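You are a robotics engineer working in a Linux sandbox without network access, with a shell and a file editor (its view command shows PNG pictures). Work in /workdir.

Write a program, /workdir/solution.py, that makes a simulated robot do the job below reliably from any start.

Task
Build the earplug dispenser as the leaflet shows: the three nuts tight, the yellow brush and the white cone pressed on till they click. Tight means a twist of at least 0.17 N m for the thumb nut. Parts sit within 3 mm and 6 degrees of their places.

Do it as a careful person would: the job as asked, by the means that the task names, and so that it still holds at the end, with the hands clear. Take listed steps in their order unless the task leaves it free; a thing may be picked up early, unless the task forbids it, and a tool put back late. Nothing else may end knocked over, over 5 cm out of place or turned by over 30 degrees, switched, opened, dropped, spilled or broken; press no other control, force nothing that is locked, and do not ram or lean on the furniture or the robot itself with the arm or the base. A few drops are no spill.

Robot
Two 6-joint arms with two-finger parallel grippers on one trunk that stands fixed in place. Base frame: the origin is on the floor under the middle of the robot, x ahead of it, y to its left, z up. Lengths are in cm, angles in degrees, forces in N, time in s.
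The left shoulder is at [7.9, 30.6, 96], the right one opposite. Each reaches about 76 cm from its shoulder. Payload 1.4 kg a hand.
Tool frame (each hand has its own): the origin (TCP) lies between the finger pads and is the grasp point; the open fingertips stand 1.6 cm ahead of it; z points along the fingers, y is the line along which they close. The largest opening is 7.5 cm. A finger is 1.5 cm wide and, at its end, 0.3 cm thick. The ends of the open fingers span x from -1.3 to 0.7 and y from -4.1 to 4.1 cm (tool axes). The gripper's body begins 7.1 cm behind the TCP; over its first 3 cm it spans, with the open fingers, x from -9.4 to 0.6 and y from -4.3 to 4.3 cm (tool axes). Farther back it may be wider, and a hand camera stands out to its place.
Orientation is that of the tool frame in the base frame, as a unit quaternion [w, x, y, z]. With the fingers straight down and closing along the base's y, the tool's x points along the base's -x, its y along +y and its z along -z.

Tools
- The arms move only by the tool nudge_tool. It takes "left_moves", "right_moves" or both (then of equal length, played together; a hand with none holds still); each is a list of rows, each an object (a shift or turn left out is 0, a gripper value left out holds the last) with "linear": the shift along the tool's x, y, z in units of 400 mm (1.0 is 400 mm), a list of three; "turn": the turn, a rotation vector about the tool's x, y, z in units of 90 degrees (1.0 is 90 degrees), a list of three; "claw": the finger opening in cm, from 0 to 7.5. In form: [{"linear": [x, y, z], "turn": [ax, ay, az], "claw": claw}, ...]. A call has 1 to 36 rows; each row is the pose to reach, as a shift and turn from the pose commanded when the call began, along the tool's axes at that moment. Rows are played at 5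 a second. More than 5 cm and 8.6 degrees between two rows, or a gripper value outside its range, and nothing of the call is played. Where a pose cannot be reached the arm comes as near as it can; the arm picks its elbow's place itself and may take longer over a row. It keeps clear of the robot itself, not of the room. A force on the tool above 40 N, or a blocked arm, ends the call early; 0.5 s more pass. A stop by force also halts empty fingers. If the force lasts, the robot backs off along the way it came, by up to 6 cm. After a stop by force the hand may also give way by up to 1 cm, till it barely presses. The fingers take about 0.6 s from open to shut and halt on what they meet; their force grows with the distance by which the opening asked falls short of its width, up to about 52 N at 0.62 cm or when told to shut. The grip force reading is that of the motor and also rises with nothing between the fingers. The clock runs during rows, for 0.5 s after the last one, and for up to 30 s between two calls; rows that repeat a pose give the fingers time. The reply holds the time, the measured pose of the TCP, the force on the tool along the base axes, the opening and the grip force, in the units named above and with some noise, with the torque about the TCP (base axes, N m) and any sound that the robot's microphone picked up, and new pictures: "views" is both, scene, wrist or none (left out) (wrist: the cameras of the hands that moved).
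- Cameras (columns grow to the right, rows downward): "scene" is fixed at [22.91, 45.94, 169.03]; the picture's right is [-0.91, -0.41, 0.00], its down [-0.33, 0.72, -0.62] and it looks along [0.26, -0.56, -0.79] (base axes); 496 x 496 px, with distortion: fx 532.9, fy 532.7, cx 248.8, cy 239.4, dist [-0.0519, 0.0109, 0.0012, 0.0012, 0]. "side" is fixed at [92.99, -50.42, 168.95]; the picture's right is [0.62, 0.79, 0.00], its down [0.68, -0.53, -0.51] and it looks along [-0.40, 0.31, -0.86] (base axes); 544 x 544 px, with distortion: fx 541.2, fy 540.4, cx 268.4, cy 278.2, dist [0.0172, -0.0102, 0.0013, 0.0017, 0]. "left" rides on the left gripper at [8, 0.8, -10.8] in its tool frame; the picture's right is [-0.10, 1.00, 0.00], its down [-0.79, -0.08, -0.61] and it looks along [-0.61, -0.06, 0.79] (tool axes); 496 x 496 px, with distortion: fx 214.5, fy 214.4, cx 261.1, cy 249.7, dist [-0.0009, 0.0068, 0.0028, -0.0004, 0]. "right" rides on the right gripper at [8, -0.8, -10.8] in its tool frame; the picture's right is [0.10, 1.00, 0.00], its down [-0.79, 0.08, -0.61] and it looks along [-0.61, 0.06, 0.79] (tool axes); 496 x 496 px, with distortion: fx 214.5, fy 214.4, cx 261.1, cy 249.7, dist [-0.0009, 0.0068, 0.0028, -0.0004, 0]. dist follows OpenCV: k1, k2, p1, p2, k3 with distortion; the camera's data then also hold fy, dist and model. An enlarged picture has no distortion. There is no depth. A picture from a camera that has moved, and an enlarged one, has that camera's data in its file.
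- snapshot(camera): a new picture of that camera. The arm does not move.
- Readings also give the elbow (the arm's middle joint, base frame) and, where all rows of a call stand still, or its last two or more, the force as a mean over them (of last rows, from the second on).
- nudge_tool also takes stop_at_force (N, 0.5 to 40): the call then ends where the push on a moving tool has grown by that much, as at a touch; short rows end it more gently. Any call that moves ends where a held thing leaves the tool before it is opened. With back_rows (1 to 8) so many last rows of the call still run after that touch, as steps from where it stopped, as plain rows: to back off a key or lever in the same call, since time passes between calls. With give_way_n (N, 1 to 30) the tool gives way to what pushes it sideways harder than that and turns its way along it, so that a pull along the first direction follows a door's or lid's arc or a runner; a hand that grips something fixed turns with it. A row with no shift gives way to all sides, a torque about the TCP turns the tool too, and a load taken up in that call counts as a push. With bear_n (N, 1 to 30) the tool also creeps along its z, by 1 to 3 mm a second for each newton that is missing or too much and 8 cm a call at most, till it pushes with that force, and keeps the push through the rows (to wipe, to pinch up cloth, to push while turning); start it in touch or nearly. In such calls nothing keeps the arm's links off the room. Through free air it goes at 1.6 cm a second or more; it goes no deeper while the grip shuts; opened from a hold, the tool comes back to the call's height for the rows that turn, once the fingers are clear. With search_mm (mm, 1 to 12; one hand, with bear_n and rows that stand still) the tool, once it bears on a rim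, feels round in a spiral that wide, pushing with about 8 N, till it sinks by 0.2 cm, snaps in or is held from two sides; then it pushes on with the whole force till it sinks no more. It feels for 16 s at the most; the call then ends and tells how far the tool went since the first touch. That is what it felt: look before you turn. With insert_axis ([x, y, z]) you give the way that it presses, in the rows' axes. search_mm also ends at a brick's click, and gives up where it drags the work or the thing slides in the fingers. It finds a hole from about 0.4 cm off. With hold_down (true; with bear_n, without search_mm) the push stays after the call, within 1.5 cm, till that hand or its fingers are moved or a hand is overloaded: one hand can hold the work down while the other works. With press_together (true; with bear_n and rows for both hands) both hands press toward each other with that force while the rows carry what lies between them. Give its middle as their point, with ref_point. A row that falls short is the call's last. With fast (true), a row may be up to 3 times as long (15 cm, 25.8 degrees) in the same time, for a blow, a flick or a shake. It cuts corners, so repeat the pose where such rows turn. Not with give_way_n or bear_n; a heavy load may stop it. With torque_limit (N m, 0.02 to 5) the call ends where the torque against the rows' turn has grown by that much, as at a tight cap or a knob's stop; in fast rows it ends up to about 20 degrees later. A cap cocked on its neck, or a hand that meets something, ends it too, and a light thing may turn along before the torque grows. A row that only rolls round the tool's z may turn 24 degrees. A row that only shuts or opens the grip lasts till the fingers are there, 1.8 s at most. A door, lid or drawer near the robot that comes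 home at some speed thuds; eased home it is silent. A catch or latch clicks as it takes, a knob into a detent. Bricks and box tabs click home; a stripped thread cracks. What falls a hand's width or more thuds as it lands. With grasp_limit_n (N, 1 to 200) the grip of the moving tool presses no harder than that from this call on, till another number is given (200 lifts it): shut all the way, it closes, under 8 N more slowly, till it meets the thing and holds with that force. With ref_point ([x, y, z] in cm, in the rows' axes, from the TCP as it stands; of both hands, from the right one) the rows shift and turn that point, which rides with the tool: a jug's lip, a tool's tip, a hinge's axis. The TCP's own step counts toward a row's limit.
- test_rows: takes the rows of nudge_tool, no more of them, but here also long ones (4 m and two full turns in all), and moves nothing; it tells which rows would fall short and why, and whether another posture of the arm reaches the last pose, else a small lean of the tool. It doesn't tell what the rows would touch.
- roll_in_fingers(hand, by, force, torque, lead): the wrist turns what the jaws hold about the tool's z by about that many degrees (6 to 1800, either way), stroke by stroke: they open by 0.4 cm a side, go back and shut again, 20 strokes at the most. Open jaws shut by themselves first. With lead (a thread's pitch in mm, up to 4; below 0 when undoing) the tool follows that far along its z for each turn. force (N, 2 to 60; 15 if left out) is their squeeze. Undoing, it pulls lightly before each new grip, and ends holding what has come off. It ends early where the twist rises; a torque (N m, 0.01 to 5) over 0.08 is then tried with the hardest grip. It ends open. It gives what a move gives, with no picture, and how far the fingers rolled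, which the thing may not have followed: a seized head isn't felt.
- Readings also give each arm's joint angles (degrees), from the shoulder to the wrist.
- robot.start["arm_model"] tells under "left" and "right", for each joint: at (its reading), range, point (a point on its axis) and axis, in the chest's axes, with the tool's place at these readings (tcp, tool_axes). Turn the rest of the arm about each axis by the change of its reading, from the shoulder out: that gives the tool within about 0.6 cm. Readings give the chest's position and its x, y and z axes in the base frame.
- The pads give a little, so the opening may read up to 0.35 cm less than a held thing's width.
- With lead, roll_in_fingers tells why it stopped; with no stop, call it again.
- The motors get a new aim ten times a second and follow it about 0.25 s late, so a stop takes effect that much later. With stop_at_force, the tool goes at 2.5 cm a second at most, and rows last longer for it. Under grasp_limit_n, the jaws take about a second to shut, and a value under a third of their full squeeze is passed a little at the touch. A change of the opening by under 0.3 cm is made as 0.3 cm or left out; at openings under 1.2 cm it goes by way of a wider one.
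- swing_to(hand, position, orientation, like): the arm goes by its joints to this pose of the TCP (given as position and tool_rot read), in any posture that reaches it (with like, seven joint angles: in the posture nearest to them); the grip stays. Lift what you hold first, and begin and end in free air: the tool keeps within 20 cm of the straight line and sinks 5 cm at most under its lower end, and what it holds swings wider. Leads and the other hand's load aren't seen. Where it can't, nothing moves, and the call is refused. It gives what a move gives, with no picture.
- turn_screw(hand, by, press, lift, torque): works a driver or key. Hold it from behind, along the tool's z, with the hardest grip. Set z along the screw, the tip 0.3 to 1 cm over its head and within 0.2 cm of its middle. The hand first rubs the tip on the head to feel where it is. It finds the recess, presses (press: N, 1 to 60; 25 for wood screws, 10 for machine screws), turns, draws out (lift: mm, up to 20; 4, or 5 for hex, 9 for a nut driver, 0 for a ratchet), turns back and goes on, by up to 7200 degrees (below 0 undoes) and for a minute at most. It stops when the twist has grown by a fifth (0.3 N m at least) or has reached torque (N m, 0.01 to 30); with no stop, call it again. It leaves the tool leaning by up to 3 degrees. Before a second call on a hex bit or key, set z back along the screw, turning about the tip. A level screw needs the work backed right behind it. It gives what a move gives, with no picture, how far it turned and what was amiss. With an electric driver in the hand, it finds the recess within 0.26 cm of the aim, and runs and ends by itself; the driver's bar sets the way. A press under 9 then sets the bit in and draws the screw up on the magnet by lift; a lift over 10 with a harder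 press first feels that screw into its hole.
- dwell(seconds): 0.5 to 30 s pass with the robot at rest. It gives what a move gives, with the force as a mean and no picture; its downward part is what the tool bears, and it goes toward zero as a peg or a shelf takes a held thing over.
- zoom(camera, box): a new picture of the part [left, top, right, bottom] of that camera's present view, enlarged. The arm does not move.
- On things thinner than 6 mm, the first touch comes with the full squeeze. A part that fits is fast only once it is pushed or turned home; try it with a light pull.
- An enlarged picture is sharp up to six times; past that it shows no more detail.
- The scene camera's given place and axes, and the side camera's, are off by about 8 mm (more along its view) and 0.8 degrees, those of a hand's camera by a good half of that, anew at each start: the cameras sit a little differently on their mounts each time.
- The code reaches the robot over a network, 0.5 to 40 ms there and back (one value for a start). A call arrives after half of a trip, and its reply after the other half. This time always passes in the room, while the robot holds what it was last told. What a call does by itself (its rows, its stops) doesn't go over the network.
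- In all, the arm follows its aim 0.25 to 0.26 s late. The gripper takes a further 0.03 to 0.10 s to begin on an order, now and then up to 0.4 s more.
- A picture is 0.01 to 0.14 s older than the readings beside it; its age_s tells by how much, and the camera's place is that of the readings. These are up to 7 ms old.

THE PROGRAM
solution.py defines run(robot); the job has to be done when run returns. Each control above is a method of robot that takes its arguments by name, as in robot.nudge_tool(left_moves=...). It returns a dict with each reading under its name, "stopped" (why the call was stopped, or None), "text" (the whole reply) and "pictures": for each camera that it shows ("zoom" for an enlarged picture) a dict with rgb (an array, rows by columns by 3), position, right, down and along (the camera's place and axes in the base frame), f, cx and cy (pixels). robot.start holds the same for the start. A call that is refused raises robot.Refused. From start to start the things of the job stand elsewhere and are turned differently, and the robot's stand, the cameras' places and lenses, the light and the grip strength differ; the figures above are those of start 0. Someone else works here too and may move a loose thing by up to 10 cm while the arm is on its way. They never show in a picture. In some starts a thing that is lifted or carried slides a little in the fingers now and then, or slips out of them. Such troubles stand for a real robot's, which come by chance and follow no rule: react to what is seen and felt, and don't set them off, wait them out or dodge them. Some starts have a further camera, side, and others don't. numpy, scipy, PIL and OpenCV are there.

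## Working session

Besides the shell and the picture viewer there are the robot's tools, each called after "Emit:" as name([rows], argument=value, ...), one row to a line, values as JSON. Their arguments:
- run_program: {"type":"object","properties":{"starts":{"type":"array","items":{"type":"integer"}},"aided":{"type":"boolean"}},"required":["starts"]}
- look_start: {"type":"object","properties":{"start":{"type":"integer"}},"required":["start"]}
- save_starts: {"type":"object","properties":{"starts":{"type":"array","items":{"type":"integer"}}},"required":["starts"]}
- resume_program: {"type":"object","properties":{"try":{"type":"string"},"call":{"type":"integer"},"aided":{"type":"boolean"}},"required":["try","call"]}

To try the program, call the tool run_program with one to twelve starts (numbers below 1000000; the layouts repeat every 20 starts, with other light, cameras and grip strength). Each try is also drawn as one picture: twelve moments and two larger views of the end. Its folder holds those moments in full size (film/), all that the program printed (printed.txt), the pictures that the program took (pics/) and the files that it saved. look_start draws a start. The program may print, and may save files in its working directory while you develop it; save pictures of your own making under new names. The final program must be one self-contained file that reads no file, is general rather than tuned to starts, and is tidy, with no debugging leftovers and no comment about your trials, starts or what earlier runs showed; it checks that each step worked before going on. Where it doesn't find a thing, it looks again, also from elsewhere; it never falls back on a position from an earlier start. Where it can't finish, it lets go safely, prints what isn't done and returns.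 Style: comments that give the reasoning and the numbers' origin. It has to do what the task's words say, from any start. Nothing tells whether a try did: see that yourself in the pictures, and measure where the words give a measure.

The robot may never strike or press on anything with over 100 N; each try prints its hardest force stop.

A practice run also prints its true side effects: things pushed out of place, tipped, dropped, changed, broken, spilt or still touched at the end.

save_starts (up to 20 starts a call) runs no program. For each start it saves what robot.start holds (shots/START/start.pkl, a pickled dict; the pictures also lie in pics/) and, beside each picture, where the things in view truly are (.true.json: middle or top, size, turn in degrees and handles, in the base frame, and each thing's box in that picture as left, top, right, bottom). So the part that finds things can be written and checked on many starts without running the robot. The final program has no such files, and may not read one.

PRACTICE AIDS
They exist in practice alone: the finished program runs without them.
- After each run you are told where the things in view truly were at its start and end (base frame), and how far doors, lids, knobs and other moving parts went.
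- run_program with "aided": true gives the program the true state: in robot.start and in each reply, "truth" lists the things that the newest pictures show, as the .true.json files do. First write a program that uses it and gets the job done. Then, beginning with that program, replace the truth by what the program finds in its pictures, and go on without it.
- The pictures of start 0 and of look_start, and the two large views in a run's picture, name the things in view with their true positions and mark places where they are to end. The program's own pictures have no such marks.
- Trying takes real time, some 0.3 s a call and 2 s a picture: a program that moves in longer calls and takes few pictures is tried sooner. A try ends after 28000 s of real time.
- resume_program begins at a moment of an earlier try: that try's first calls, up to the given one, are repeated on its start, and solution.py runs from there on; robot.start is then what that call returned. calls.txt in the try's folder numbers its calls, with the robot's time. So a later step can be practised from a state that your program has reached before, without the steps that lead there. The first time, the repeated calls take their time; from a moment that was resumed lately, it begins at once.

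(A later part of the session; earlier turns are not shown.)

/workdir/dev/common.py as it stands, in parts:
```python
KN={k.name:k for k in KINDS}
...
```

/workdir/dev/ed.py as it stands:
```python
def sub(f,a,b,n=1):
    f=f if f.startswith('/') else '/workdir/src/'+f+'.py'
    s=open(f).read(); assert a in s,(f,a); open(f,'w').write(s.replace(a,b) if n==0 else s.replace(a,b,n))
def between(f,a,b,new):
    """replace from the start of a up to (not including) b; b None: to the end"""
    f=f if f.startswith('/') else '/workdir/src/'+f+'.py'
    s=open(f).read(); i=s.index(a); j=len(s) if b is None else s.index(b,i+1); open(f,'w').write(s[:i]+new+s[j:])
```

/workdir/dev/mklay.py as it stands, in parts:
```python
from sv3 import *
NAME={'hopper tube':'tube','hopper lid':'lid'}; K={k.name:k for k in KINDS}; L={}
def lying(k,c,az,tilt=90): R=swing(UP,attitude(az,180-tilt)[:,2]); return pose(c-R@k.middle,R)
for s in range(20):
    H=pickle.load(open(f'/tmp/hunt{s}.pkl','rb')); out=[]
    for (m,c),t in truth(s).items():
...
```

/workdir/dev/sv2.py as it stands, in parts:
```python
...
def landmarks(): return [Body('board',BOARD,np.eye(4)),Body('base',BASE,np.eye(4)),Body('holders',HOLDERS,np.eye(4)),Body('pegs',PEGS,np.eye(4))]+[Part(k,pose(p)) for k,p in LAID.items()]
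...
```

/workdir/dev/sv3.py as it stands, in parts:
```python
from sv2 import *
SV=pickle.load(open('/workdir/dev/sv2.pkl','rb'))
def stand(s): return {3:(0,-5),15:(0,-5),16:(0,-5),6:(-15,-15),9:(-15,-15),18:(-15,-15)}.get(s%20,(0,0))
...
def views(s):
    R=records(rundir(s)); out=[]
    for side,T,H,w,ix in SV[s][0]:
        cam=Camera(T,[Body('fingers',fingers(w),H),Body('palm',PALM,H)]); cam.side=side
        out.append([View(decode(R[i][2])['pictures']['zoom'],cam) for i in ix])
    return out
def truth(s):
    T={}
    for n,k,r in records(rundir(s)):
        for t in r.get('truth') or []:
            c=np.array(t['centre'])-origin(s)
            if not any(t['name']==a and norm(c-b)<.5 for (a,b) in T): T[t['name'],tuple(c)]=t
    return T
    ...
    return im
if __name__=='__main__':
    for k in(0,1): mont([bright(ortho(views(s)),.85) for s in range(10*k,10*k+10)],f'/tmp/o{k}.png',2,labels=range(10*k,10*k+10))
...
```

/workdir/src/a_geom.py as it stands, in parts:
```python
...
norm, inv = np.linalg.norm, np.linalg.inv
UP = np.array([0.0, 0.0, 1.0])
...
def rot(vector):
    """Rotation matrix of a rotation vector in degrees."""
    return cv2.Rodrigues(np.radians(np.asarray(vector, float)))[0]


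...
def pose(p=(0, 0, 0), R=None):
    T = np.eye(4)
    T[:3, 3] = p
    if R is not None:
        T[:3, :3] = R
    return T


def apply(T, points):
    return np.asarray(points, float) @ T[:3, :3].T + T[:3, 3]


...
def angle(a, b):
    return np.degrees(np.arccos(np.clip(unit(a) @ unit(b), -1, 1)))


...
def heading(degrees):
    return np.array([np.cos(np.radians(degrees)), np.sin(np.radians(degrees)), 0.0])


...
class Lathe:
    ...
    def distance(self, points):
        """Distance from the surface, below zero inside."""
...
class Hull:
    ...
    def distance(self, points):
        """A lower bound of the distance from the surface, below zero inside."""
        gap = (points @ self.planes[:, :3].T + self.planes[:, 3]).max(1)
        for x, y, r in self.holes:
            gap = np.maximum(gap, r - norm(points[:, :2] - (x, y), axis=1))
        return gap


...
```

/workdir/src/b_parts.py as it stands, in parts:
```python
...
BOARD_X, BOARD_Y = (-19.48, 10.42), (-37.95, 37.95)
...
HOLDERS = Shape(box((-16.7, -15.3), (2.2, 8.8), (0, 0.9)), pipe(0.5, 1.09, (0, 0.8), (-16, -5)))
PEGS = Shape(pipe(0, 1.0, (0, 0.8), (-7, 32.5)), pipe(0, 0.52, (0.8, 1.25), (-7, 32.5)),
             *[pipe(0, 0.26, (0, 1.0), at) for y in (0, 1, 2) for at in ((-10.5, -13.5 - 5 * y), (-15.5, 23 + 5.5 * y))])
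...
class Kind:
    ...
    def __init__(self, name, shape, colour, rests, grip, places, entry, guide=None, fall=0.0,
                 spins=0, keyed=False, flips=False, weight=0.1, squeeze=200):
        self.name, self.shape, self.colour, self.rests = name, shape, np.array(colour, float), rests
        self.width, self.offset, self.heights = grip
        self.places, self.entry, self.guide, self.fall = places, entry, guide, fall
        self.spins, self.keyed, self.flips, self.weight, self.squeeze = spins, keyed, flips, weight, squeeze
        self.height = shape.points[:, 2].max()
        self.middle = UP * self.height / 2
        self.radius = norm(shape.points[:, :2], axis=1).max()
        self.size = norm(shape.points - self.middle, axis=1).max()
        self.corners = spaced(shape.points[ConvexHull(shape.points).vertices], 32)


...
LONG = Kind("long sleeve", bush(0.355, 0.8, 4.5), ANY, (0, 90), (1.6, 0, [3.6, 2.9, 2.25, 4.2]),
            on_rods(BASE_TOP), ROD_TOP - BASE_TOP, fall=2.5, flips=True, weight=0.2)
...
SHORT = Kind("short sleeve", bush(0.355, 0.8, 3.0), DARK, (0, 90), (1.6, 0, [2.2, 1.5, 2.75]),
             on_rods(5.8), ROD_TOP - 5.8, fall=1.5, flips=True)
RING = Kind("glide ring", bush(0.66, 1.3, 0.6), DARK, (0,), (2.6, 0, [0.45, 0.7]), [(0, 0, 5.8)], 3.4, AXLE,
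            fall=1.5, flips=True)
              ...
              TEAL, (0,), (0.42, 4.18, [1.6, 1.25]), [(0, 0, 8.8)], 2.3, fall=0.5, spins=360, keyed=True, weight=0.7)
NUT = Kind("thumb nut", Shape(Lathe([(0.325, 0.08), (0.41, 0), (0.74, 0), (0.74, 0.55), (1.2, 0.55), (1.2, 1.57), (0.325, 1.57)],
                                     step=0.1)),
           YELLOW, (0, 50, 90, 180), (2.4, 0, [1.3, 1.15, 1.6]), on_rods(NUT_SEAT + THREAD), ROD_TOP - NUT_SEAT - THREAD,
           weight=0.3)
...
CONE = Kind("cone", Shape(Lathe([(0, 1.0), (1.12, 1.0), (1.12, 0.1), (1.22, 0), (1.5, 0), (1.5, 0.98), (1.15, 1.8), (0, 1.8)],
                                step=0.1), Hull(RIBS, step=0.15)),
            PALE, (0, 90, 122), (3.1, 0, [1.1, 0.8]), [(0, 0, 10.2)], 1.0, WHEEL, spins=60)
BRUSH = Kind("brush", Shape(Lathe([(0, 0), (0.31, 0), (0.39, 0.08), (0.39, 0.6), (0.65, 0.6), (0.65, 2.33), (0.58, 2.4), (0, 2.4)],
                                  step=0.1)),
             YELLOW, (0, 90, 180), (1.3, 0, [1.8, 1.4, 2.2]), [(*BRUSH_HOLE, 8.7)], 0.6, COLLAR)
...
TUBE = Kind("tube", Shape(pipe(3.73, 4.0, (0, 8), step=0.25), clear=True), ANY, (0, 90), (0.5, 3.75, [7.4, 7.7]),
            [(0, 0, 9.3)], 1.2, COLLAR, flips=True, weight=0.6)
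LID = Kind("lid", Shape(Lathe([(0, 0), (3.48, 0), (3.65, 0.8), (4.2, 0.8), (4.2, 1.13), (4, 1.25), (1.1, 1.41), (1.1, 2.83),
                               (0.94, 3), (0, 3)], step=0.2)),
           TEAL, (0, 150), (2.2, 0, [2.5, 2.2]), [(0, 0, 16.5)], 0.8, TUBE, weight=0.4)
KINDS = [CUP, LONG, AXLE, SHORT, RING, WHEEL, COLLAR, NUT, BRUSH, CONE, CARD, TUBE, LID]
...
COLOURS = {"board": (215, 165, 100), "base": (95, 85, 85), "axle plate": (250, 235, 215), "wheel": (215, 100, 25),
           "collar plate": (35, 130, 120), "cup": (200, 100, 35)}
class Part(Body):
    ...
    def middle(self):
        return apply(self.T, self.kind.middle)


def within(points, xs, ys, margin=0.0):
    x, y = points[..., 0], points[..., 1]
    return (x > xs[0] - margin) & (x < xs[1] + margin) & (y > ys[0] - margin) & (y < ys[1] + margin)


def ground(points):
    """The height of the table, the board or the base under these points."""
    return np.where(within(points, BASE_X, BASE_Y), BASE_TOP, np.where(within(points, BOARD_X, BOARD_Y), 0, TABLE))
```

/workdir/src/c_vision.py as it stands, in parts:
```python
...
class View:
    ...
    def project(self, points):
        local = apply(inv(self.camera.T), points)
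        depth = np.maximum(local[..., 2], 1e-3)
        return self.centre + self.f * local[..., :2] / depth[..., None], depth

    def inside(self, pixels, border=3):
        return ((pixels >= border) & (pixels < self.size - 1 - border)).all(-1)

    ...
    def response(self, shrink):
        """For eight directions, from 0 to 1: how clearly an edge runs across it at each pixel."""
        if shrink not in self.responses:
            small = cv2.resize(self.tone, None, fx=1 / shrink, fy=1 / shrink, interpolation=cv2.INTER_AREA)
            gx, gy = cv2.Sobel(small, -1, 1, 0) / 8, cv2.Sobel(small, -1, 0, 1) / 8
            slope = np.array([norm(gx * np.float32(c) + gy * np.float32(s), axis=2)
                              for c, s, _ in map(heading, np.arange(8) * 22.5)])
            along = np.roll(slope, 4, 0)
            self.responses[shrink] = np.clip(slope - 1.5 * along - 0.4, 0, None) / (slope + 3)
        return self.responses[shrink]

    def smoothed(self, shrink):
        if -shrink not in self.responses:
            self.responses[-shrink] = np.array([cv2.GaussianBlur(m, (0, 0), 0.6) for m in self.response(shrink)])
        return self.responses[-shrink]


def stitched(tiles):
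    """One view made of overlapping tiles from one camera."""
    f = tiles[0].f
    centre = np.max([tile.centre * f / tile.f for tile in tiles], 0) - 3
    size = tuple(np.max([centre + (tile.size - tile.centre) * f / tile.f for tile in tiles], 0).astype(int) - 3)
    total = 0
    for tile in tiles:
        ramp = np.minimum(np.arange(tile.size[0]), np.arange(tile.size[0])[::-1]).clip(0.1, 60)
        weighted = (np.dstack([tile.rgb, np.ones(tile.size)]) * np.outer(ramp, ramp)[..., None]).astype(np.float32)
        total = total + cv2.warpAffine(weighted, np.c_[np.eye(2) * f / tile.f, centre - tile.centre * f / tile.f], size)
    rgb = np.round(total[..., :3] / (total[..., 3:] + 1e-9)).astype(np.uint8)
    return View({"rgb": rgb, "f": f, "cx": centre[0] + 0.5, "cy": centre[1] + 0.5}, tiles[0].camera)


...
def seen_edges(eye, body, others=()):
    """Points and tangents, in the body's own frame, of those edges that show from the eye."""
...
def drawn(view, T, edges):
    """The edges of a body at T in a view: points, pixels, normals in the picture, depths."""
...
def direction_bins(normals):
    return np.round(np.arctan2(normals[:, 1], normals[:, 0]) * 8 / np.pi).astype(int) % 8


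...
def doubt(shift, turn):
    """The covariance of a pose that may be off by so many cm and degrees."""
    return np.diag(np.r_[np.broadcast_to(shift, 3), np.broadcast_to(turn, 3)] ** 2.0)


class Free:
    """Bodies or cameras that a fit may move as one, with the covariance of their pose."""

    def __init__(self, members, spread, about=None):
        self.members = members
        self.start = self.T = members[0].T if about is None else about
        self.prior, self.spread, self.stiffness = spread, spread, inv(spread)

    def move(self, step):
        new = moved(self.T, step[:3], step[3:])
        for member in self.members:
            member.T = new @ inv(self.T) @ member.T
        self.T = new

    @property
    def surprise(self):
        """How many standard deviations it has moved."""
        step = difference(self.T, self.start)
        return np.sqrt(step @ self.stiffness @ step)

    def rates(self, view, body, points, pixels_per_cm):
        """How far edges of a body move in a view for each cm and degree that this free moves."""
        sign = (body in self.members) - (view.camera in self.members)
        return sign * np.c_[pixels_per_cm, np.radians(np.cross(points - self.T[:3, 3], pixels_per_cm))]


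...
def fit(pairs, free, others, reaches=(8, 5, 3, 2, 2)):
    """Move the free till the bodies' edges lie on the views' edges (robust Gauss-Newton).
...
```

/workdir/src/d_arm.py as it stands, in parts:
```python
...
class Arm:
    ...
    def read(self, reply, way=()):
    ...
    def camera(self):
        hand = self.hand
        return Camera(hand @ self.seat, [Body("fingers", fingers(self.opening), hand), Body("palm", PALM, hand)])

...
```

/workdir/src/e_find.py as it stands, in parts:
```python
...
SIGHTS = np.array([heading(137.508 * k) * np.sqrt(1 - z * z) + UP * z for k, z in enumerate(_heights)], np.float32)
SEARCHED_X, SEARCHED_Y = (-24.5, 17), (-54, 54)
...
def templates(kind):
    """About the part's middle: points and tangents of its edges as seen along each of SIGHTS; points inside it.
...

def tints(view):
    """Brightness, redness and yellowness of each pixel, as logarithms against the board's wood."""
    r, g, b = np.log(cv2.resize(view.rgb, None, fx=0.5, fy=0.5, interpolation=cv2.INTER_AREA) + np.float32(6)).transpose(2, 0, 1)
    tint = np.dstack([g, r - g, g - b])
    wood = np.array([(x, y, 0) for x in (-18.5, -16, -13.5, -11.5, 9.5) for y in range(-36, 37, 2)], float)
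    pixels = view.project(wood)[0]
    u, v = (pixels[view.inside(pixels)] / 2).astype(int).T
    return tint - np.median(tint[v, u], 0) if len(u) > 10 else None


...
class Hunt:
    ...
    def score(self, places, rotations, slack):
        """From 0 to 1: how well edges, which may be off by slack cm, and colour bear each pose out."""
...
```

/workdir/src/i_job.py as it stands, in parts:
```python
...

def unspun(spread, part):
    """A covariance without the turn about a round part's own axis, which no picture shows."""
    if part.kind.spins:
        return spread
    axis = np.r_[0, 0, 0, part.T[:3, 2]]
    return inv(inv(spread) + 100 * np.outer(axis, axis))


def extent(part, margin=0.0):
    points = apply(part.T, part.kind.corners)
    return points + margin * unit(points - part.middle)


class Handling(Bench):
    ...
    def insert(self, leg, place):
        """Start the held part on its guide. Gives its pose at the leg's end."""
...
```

View /tmp/o0.png

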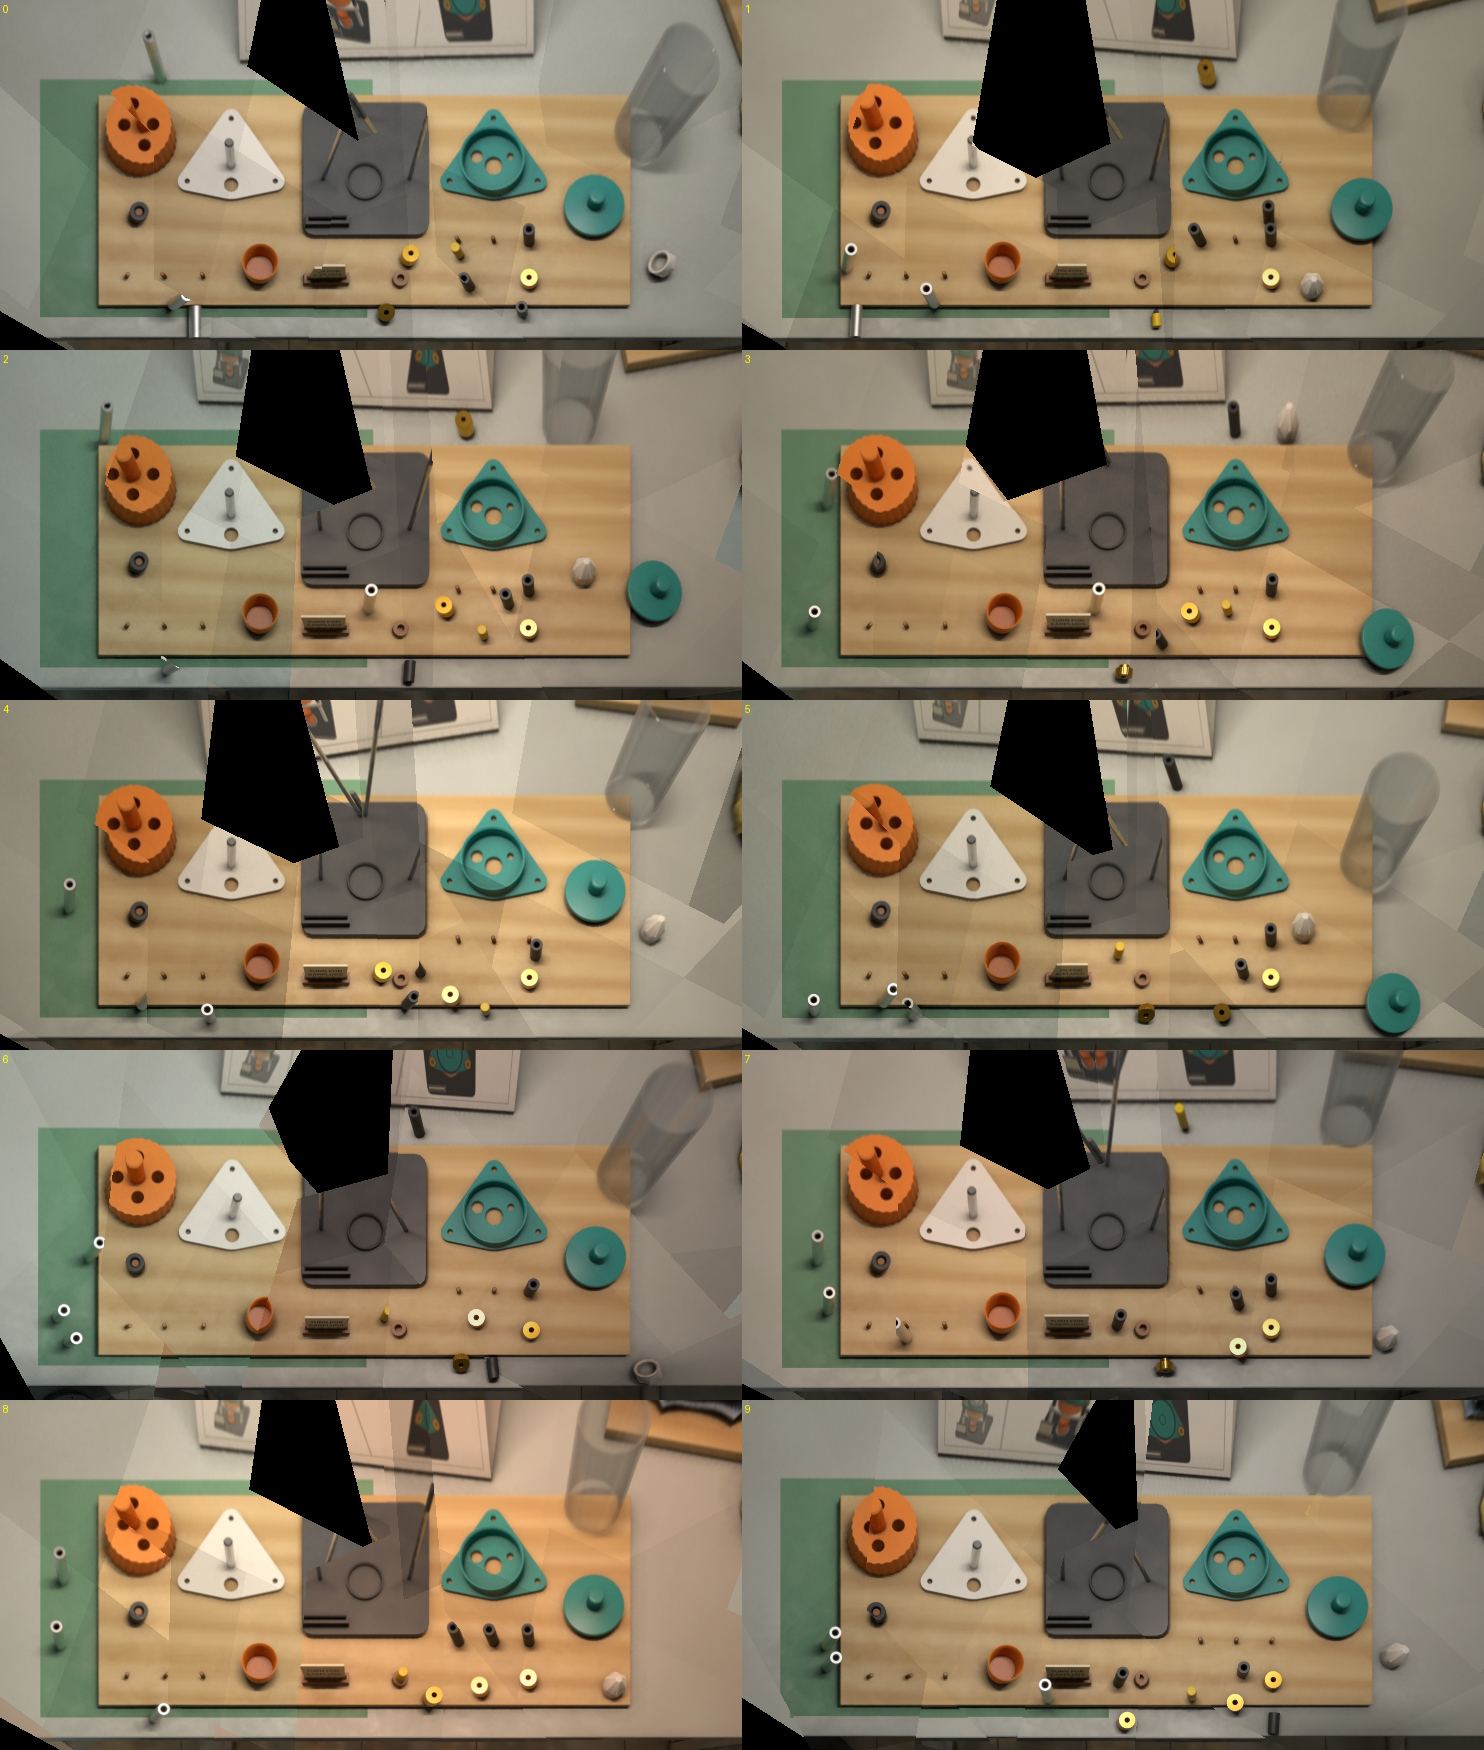

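View /tmp/o1.png

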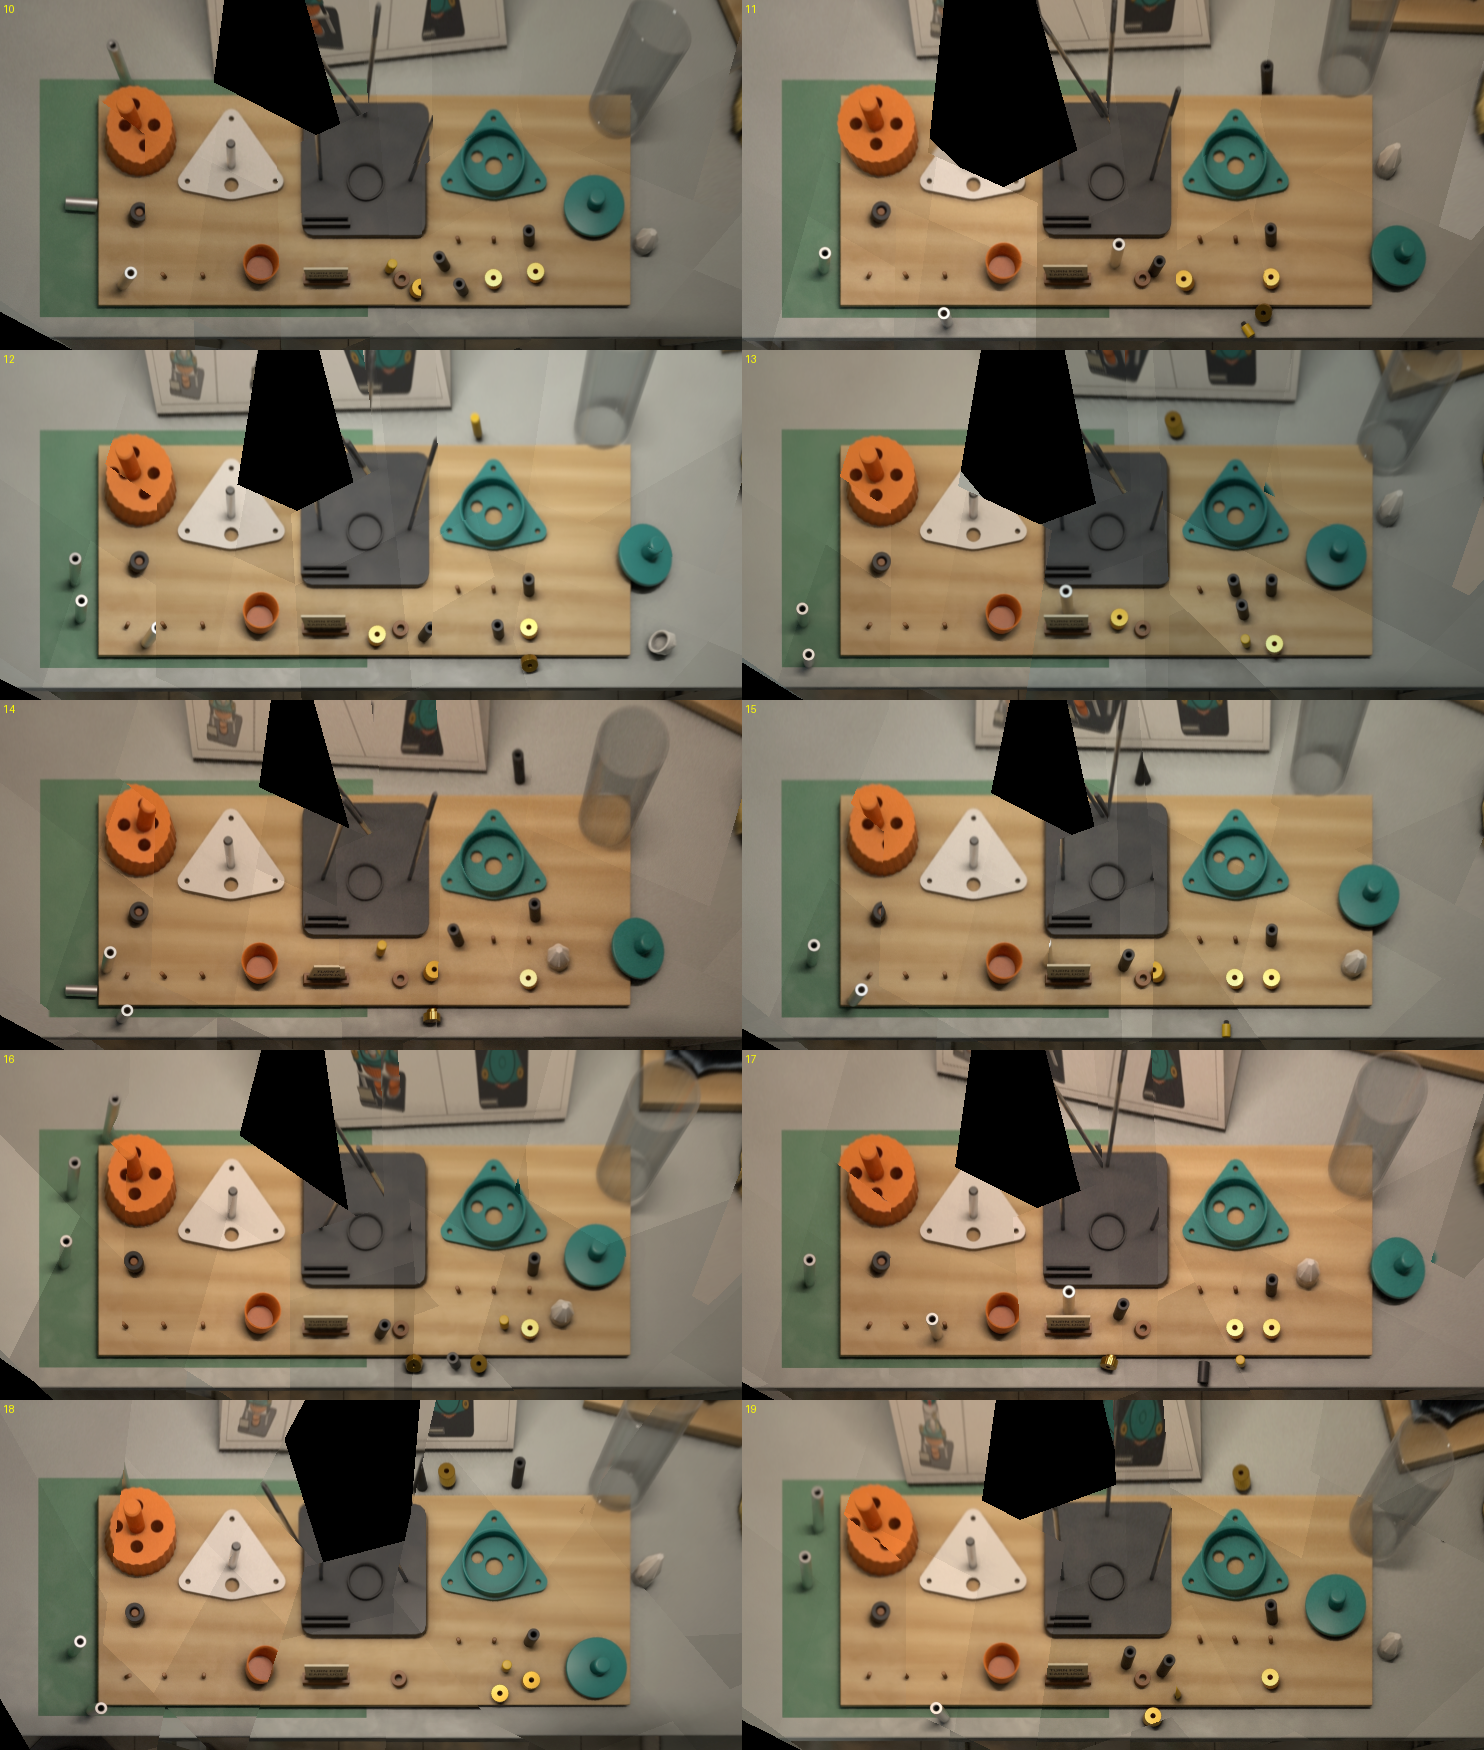

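```bash
cd /workdir && cat > /tmp/e.py <<'EOF'
import sys; sys.path.insert(0,'/workdir/dev')
from ed import *
between('c_vision','    def smoothed','def stitched','\n')
sub('c_vision','[shrink]\n\n\n\ndef','[shrink]\n\n\ndef') if '[shrink]\n\n\n\ndef' in open('/workdir/src/c_vision.py').read() else 0
between('e_find','def tints(view)',None,'''def tints(rgb):
    """Brightness, redness and yellowness, as logarithms."""
    r, g, b = np.moveaxis(np.log(rgb + np.float32(6)), -1, 0)
    return np.stack([g, r - g, g - b], -1)


def lookup(image, pixels, *layer):
    return image[(*layer, pixels[..., 1].astype(int).clip(0, image.shape[-2] - 1),
                  pixels[..., 0].astype(int).clip(0, image.shape[-1] - 1))]


def wood_tint(view):
    """The board's tint in a wide view. Colours are reckoned against it, which takes out the light and the camera."""
    pixels = view.project(np.array(list(product((-18.5, -16, -13.5, -11.5, 9.5), range(-36, 37, 2), [0]))))[0]
    pixels = pixels[view.inside(pixels)]
    return np.median(tints(lookup(view.rgb.transpose(2, 0, 1), pixels).T if len(pixels) else np.array([COLOURS["board"]])), 0)


def likeness(tint, kind):
    """From 0 to 1: how well each tint suits a kind."""
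    beyond = np.maximum(kind.colour[:, 0] - tint, tint - kind.colour[:, 1]).clip(0) / np.float32([0.25, 0.08, 0.15])
    return np.exp(-(beyond ** 2).sum(-1))


class Scan:
    """A view made ready for the search: its tints, what the hand leaves open, and the edges that nothing known accounts for."""

    def __init__(self, view, wood, known):
        self.view, self.maps = view, {}
        self.tint = tints(cv2.resize(view.rgb, None, fx=0.5, fy=0.5, interpolation=cv2.INTER_AREA)) - wood
        self.open = np.zeros(view.size[::-1] // 8, np.uint8)
        self.open[2:-2, 2:-2] = 1
        for body in view.camera.blockers:
            for solid in body.shape.solids:
                pixels, depth = view.project(apply(body.T, solid.table[:, 0]))
                if (depth > 1).any():
                    cv2.fillConvexPoly(self.open, cv2.convexHull((pixels[depth > 1] / 8).astype(np.int32)), 0)
        # Parts stand on the pegs and in the holders, whose edges then lie too near their own.
        _, pixels, normals, depth = map(np.concatenate, zip(*[
            drawn(view, body.T, seen_edges(view.camera.T[:3, 3], body, known))
            for body in known if body.shape not in (PEGS, HOLDERS)]))
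        run = normals[:, ::-1] * (1, -1) * (0.3 * view.f / depth)[:, None]
        self.strokes, self.bins = np.stack([pixels - run, pixels + run], 1), direction_bins(normals)

    def edges(self, shrink):
        if shrink not in self.maps:
            maps = self.view.response(shrink).copy()
            for k, layer in enumerate(maps):
                strokes = ((self.strokes[(self.bins - k + 1) % 8 < 3] + 0.5) / shrink).astype(np.int32)
                cv2.polylines(layer, strokes, False, 0, 2 + 2 * (shrink < 3))
                layer[:] = cv2.GaussianBlur(layer, (0, 0), 0.6)
            self.maps[shrink] = (255 * maps).astype(np.uint8)
            self.view.responses.clear()
        return self.maps[shrink]


class Hunt:
    """The search for one kind of part in some scans."""

    def __init__(self, kind, scans, known):
        self.kind, self.scans, self.known = kind, scans, known
        self.colour = {scan: likeness(scan.tint, kind) for scan in scans}

    def resting(self, places, rotations):
        """The places, raised or lowered till the part touches the ground."""
        corners = (self.kind.corners - self.kind.middle) @ rotations.transpose(0, 2, 1)
        return np.c_[places[:, :2], (ground(corners + places[:, None]) - corners[..., 2]).max(1)]

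    def evidence(self, places, rotations, slack):
        """From 0 to 1: how well edges, which may be off by slack cm, and how well colour bear each pose out."""
        points, tangents, inner = templates(self.kind)
        sums = np.zeros((4, len(places)))
        for scan in self.scans:
            view, back = scan.view, inv(scan.view.camera.T)
            seen = np.flatnonzero(lookup(scan.open, view.project(places)[0] / 8))
            if not len(seen):
                continue
            f, centre = np.float32(view.f), (view.centre + 0.5).astype(np.float32)
            shrink = int(np.clip(round(slack * view.f / 35), 2, 12))
            p = apply(back, places[seen]).astype(np.float32)[:, None]
            R = (back[:3, :3] @ rotations[seen]).astype(np.float32)
            sight = ((p @ R)[:, 0] @ SIGHTS.T).argmin(1)
            R = np.ascontiguousarray(R.transpose(0, 2, 1))
            X, t, Y = points[sight] @ R + p, tangents[sight] @ R, inner @ R + p
            X = X[..., :2] / X[..., 2:]
            run = t[..., :2] - X * t[..., 2:]
            bins = (np.arctan2(run[..., 0], -run[..., 1]) * np.float32(8 / np.pi) + np.float32(8.5)).astype(int) & 7
            weight = 35 / norm(p[:, 0], axis=1)
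            found = lookup(scan.edges(shrink), (centre + f * X) / shrink, bins)
            sums[:2, seen] += weight * found.reshape(len(seen), 2, -1).mean(2).T / 255
            sums[2, seen] += weight * lookup(self.colour[scan], (centre + f * Y[..., :2] / Y[..., 2:]) / 2).mean(1)
            sums[3, seen] += weight
        along, across = sums[:2] / (sums[3] + 0.25)
        return 2 * along * across / (along + across + 1e-9), np.minimum(0.3 + 1.2 * sums[2] / (sums[3] + 1e-9), 1)

    def guesses(self, cells, step):
        """Batches of poses in which the part could lie, wherever the scans show edges and its colour."""
        kind, blurred = self.kind, {}
        for scan in self.scans:
            blurred[scan] = (cv2.blur(scan.edges(4).max(0), (int(kind.size * scan.view.f / 60) | 1,) * 2) > 6,
                             cv2.blur(self.colour[scan], (int(kind.radius * scan.view.f / 60) | 1,) * 2))
        leans = [t for t in (12, 30, 70) if t < 20 or kind.size < 2]
        for tilt in (*kind.rests, *leans):
            count = max(1, int(2 * np.pi * kind.size * np.sin(np.radians(tilt)) / (1.6 * step)))
            yaws = np.arange(0, 180 if kind.flips and tilt == 90 else 360, 360 / count)
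            rotations = np.array([rot(tilt * heading(yaw)) @ rot(UP * spin)
                                  for yaw in yaws for spin in range(0, kind.spins or 1, 8 if kind.keyed else 20)])
            spots = cells
            if tilt in leans:  # it can only lean on the board's edge
                spots = cells[within(cells, BOARD_X, BOARD_Y, kind.size) & ~within(cells, BOARD_X, BOARD_Y)]
            spots = spots + UP * (ground(spots) - ((kind.corners - kind.middle) @ rotations[0, 2]).min())[:, None]
            sums = np.zeros((3, len(spots)))
            for scan, (busy, colour) in blurred.items():
                pixels = scan.view.project(spots)[0]
                sums += lookup(scan.open, pixels / 8) * np.array(
                    [lookup(busy, pixels / 4), lookup(colour, pixels / 2), np.ones(len(spots))])
            spots = spots[(sums[0] > 0.45 * sums[2]) & (sums[1] > 0.25 * sums[2])]
            for body in self.known:
                if body.shape not in (PEGS, HOLDERS):
                    spots = spots[body.distance(spots) > 0.25]
            for some in np.array_split(spots, len(spots) * len(rotations) // 3000 + 1):
                batch = np.tile(rotations, (len(some), 1, 1))
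                yield tilt, self.resting(np.repeat(some, len(rotations), 0), batch), batch

    def best(self, cells, count):
        """The likeliest parts over these cells of the table: so many for each way that it can lie."""
        kind, rng, tops = self.kind, np.random.default_rng(0), {}
        step = 0.2 + 0.07 * kind.size
        for tilt, places, rotations in self.guesses(cells, step):
            rows = np.c_[np.multiply(*self.evidence(places, rotations, 0.7 * step)), places, rotations.reshape(-1, 9)]
            rows, tops[tilt] = np.vstack([rows, *tops.get(tilt, [])]), []
            while len(rows) and len(tops[tilt]) < count:
                tops[tilt].append(rows[rows[:, 0].argmax()].copy())
                rows = rows[norm(rows[:, 1:4] - tops[tilt][-1][1:4], axis=1) > 0.7 * kind.size]
        seeds = np.reshape(sum(tops.values(), []), (-1, 13))
        places, rotations = seeds[:, 1:4], seeds[:, 4:].reshape(-1, 3, 3)
        for shake in (0.8, 0.6, 0.45, 0.3, 0.2, 0.15) if len(seeds) else ():
            noise = rng.normal(size=(len(seeds), 150, 6)) * shake * step * (np.arange(150) > 0)[:, None]
            noise = noise.reshape(-1, 6)
            rotations = Rotation.from_rotvec(noise[:, 3:] / kind.size).as_matrix() @ np.repeat(rotations, 150, 0)
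            places = np.repeat(places, 150, 0) + 0.7 * noise[:, :3]
            floor = self.resting(places, rotations)[:, 2]
            places[:, 2] = places[:, 2].clip(floor - 0.3, floor + (1 if kind is RING else 0.4))
            scores = np.multiply(*self.evidence(places, rotations, max(0.7 * shake * step, 0.08))).reshape(-1, 150)
            keep = scores.argmax(1) + 150 * np.arange(len(seeds))
            places, rotations = places[keep], rotations[keep]
        return [self.rate(Part(kind, pose(p - R @ kind.middle, R))) for p, R in zip(places, rotations)]

    def rate(self, part):
        """Fit a part to the views. Gives its score and the part."""
        pairs = [(scan.view, part) for scan in self.scans if lookup(scan.open, scan.view.project(part.middle)[0] / 8)]
        near = [body for body in self.known if body.distance(part.middle[None])[0] < 3]
        share = fit(pairs, Free([part], unspun(doubt(0.15, 6 / part.kind.size), part), pose(part.middle)), near, (3, 2, 2))
        edges, colour = self.evidence(part.middle[None], part.T[None, :3, :3], 0.08)
        part.info = (share, edges[0], colour[0], len(pairs))
        return share * colour[0], part


def overlap(a, b):
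    return b.distance(apply(a.T, templates(a.kind)[2] + a.kind.middle)).min() < 0 or norm(a.middle - b.middle) < 1.3


def find_parts(kinds, scans, known, near=None):
    """The likeliest parts of these kinds (a kind is listed once for each that is wanted)."""
    offers = []
    for kind in dict.fromkeys(kinds):
        step = 0.2 + 0.07 * kind.size
        cells = np.stack(np.meshgrid(np.arange(*SEARCHED_X, step), np.arange(*SEARCHED_Y, step), 0), -1).reshape(-1, 3)
        if near is not None:
            cells = cells[norm(cells[:, :2] - near[:2], axis=1) < 14]
        offers += Hunt(kind, scans, known).best(cells, kinds.count(kind) + 3)
    return offers
''')
s=open('/workdir/src/i_job.py').read(); a=s.index('def unspun'); b=s.index('def extent'); u=s[a:b]; open('/workdir/src/i_job.py','w').write(s[:a]+s[b:])
sub('c_vision','class Free:',u+'class Free:')
sub('b_parts','np.array(colour, float)','np.float32(colour)')
EOF
python /tmp/e.py; cd dev; cat > t_hunt.py <<'EOF'
from sv3 import *
import resource
NAME={'hopper tube':'tube','hopper lid':'lid'}; KN={k.name:k for k in KINDS}; K=[LONG,SHORT,NUT,CONE,BRUSH,TUBE,LID]
CB=[(-13.7,-42.3,-11.7,-13.3),(-16.9,-29.3,-21.6,-7.1),(-7.7,-31.3,-16.4,-17),(13,-26,-12.7,-17.3),(-8.7,-41.1,-20.1,-17.3),(-8.6,-28.1,-11.9,-1.9),(-21.7,-40.4,-13.9,-3.1),(-17.1,-40,13.5,-10.9),(-16.9,-35.7,-16,-5),(-12.6,-41.1,-18,-12.3),(-10.4,-40.3,-14.1,-3.9),(.9,-40.3,-23,-20.1),(-17.9,-42.4,12.5,-16),(1.1,-40.6,-17.6,-19.9),(-12.9,-27.7,-11.6,-2.6),(-13.7,-35.3,-23,-17.1),(-13.6,-28.3,-15,-20),(-8,-28.7,-20.4,-19.1),(-.6,-40.6,-14.1,-20.4),(-11.3,-40.6,-18.3,-10.3)]
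def true(s):
    return [(NAME.get(m,m),np.array(c[:2]),t['tilt'],.45) for (m,c),t in truth(s).items() if KN.get(NAME.get(m,m)) in K]+[('thumb nut',np.array([-16.2,-23.5]),0,.45),('cone',np.array(CB[s][:2]),None,1.5),('brush',np.array(CB[s][2:]),None,1.5)]
def scans(s,B): return [Scan(stitched(v[1:]),wood_tint(v[0]),B) for v in views(s)]
def one(s):
    B=landmarks(); t=time.time(); F=find_parts([k for k in K for i in k.places],scans(s,B),B)
    print(f'{s}:{time.time()-t:.0f}s/{resource.getrusage(0).ru_maxrss//1000}M',end=' ',flush=True); pickle.dump(([(sc,p.name,p.T,p.info) for sc,p in F],true(s)),open(f'/tmp/hunt{s}.pkl','wb'))
def report(score,verbose=True):
    bad=0
    for s in range(20):
        F,T=pickle.load(open(f'/tmp/hunt{s}.pkl','rb')); found=[]; o=f'{s}'
        for _,n,M,info in sorted(F,key=lambda x:-score(*x[3])):
            p=Part(KN[n],M); p.info=info
            if not any(overlap(p,q) or overlap(q,p) for q in found if norm(p.middle-q.middle)<9): found.append(p)
        for k in K:
            o+=' |'+k.name[:2]+k.name[-1]; n=len(k.places)
            for i,p in enumerate([p for p in found if p.kind is k][:n+1]):
                tl=angle(p.T[:3,2],UP); ok=any(m==k.name and norm(p.middle[:2]-c)<tol and (t is None or abs(min(tl,180-tl)-t)<9) for m,c,t,tol in T); sc=100*score(*p.info)
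                o+=' (%.0f%s)'%(sc,'!'*ok) if i==n else ' %.0f'%sc+('' if ok else '@%.0f,%.0f'%tuple(p.middle[:2]))+('t%.0f'%tl if tl>6 else ''); bad+=i<n and not ok
        if verbose: print(o)
    return bad
if __name__=='__main__':
    from multiprocessing import Pool
    with Pool(2,maxtasksperchild=1) as p: p.map(one,[int(a) for a in sys.argv[1:]] or range(20),1)
    print(); print(report(lambda sh,e,c,n:np.sqrt(sh*e)*c))
EOF
timeout 570 python t_hunt.py
```

```text
multiprocessing.pool.RemoteTraceback: 
"""
Traceback (most recent call last):
  File "/workdir/dev/t_hunt.py", line 9, in one
    B=landmarks(); t=time.time(); F=find_parts([k for k in K for i in k.places],scans(s,B),B)
                                                                                ~~~~~^^^^^
  File "/workdir/dev/t_hunt.py", line 7, in scans
    def scans(s,B): return [Scan(stitched(v[1:]),wood_tint(v[0]),B) for v in views(s)]
                                                 ~~~~~~~~~^^^^^^
  File "/workdir/src/e_find.py", line 71, in wood_tint
    return np.median(tints(lookup(view.rgb.transpose(2, 0, 1), pixels).T if len(pixels) else np.array([COLOURS["board"]])), 0)
                           ~~~~~~^^^^^^^^^^^^^^^^^^^^^^^^^^^^^^^^^^^^^
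  File "/workdir/src/e_find.py", line 63, in lookup
    return image[(*layer, pixels[..., 1].astype(int).clip(0, image.shape[-2] - 1),
           ~~~~~^^^^^^^^^^^^^^^^^^^^^^^^^^^^^^^^^^^^^^^^^^^^^^^^^^^^^^^^^^^^^^^^^^
IndexError: index 9 is out of bounds for axis 0 with size 3
"""

The above exception was the direct cause of the following exception:

Traceback (most recent call last):
  File "/workdir/dev/t_hunt.py", line 27, in <module>
    with Pool(2,maxtasksperchild=1) as p: p.map(one,[int(a) for a in sys.argv[1:]] or range(20),1)
                                          ~~~~~^^^^^^^^^^^^^^^^^^^^^^^^^^^^^^^^^^^^^^^^^^^^^^^^^^^
IndexError: index 9 is out of bounds for axis 0 with size 3
```

```bash
cd /workdir && cat > /tmp/e.py <<'EOF'
import sys; sys.path.insert(0,'/workdir/dev')
from ed import *
between('e_find','    pixels = pixels[view.inside(pixels)]','def likeness','''    u, v = pixels[view.inside(pixels)].astype(int).T
    return np.median(tints(view.rgb[v, u] if len(u) else np.array([COLOURS["board"]])), 0).astype(np.float32)


''')
EOF
python /tmp/e.py; cd dev; timeout 570 python t_hunt.py 2>&1 | tail -30
```

```text
0:51s/354M 1:51s/351M 2:51s/372M 3:50s/362M 5:49s/407M 4:49s/387M 6:42s/380M 7:49s/360M 8:47s/366M 9:44s/364M 10:46s/382M 11:46s/360M 12:47s/367M 13:48s/366M 14:53s/363M 15:52s/363M 16:56s/361M 17:57s/359M 18:45s/369M 19:53s/363M 
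0 |loe 54 43 41@-22,23t83 (36) |she 66 62 53 (12) |tht 63 61 50t22 |coe 57t125 (19) |brh 55 |tue 39t11 (29) |lid 55 (5)
1 |loe 57 52 40@-22,-7t77 (33) |she 61 55 53 (15) |tht 62 62 46 |coe 43 (22) |brh 22@12,-14t10 (9) |tue 47 (28) |lid 56 (9)
2 |loe 52 48 39 (36) |she 66 61 53@-23,-6t80 (25) |tht 63 62 46 |coe 38t7 (18) |brh 58 (22) |tue 48 (28) |lid 55t10 (6)
3 |loe 50 48 44 (32) |she 65 58 53 (22) |tht 62 61 22@-16,-5t173 |coe 37 |brh 57 (32) |tue 41t10 (24) |lid 53t13
4 |loe 54 51 48 (33) |she 64 63 59 (12) |tht 61 59 58 (19) |coe 43 (17) |brh 47t8 |tue 43t9 (30) |lid 58
5 |loe 50 47 45 (35) |she 63 61 46 (23) |tht 61 55t23 52t60 |coe 36t8 (18) |brh 55 |tue 45 (18) |lid 56t11
6 |loe 51 44t7 39@-17,42t16 (32) |she 62 57 38@-22,-18t103 (28) |tht 58 57 48t54 |coe 53t126 (27) |brh 52 |tue 44 (26) |lid 43t6 (26)
7 |loe 55 47 46 (31) |she 67 65 62 (13) |tht 62 47 32@-21,-8t24 (16) |coe 38 (21) |brh 49 |tue 44t8 (30) |lid 57 (9)
8 |loe 45 43 43 (29) |she 57 56 52 (28) |tht 63 57 54 (29) |coe 46 (19) |brh 9@10,31t81 (9) |tue 46 (22) |lid 55 (10)
9 |loe 55 49 49 (29) |she 64 64 50t90 (24) |tht 60 59 56 |coe 40 |brh 54 |tue 54t8 (26) |lid 41t6 (3)
10 |loe 47 40 19@12,5t13 (18) |she 62 60 59 (24) |tht 61@-15,-24 56 55 |coe 41 (27) |brh 46 |tue 41@16,18t89 (38!) |lid 56 (9)
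11 |loe 54 53 49 (28) |she 66 59 53 (18) |tht 63 60 50t31 |coe 34 (18) |brh 44t90 (13) |tue 40@18,23t93 (23) |lid 55t9 (9)
12 |loe 52 45 45 (28) |she 65 62 61 (14) |tht 59 57 47t58 |coe 58t125 (25) |brh 44 |tue 41t9 (30) |lid 51t13 (6)
13 |loe 50 44 37t6 (34) |she 61 61 60 (15) |tht 59 46 46@-18,-24t16 (25) |coe 33 (20) |brh 56 (7) |tue 36t8 (28) |lid 56 (14)
14 |loe 49 45 29@-17,7t93 (28) |she 62 60 54 (24) |tht 61 61 |coe 46 (20) |brh 51 (34) |tue 43 (20) |lid 55t16 (23)
15 |loe 52 47 47 (32) |she 57 53 48 (24) |tht 61 60 58 |coe 47 (14) |brh 43t88 (8) |tue 47t8 (27) |lid 52
16 |loe 45 43 39 (33) |she 63 55 55 (24) |tht 60 51t21 50t55 |coe 33 (21) |brh 55 |tue 42 (31) |lid 40t6 (15)
17 |loe 56 50 49 (42) |she 58 56 51t90 (18) |tht 62 60 34@-21,-0t90 |coe 36 (29) |brh 54 |tue 44 (28) |lid 54t10 (24)
18 |loe 47 45 43 (42) |she 63 58 44 (21) |tht 61 58 53 (17) |coe 34 (32) |brh 54 (24) |tue 46t9 (20) |lid 58 (6)
19 |loe 50 45 39 (32) |she 58 56 51 (27) |tht 59 57 48 (12) |coe 41 (18) |brh 57 (20) |tue 36t15 (29) |lid 54 (7)
16
```

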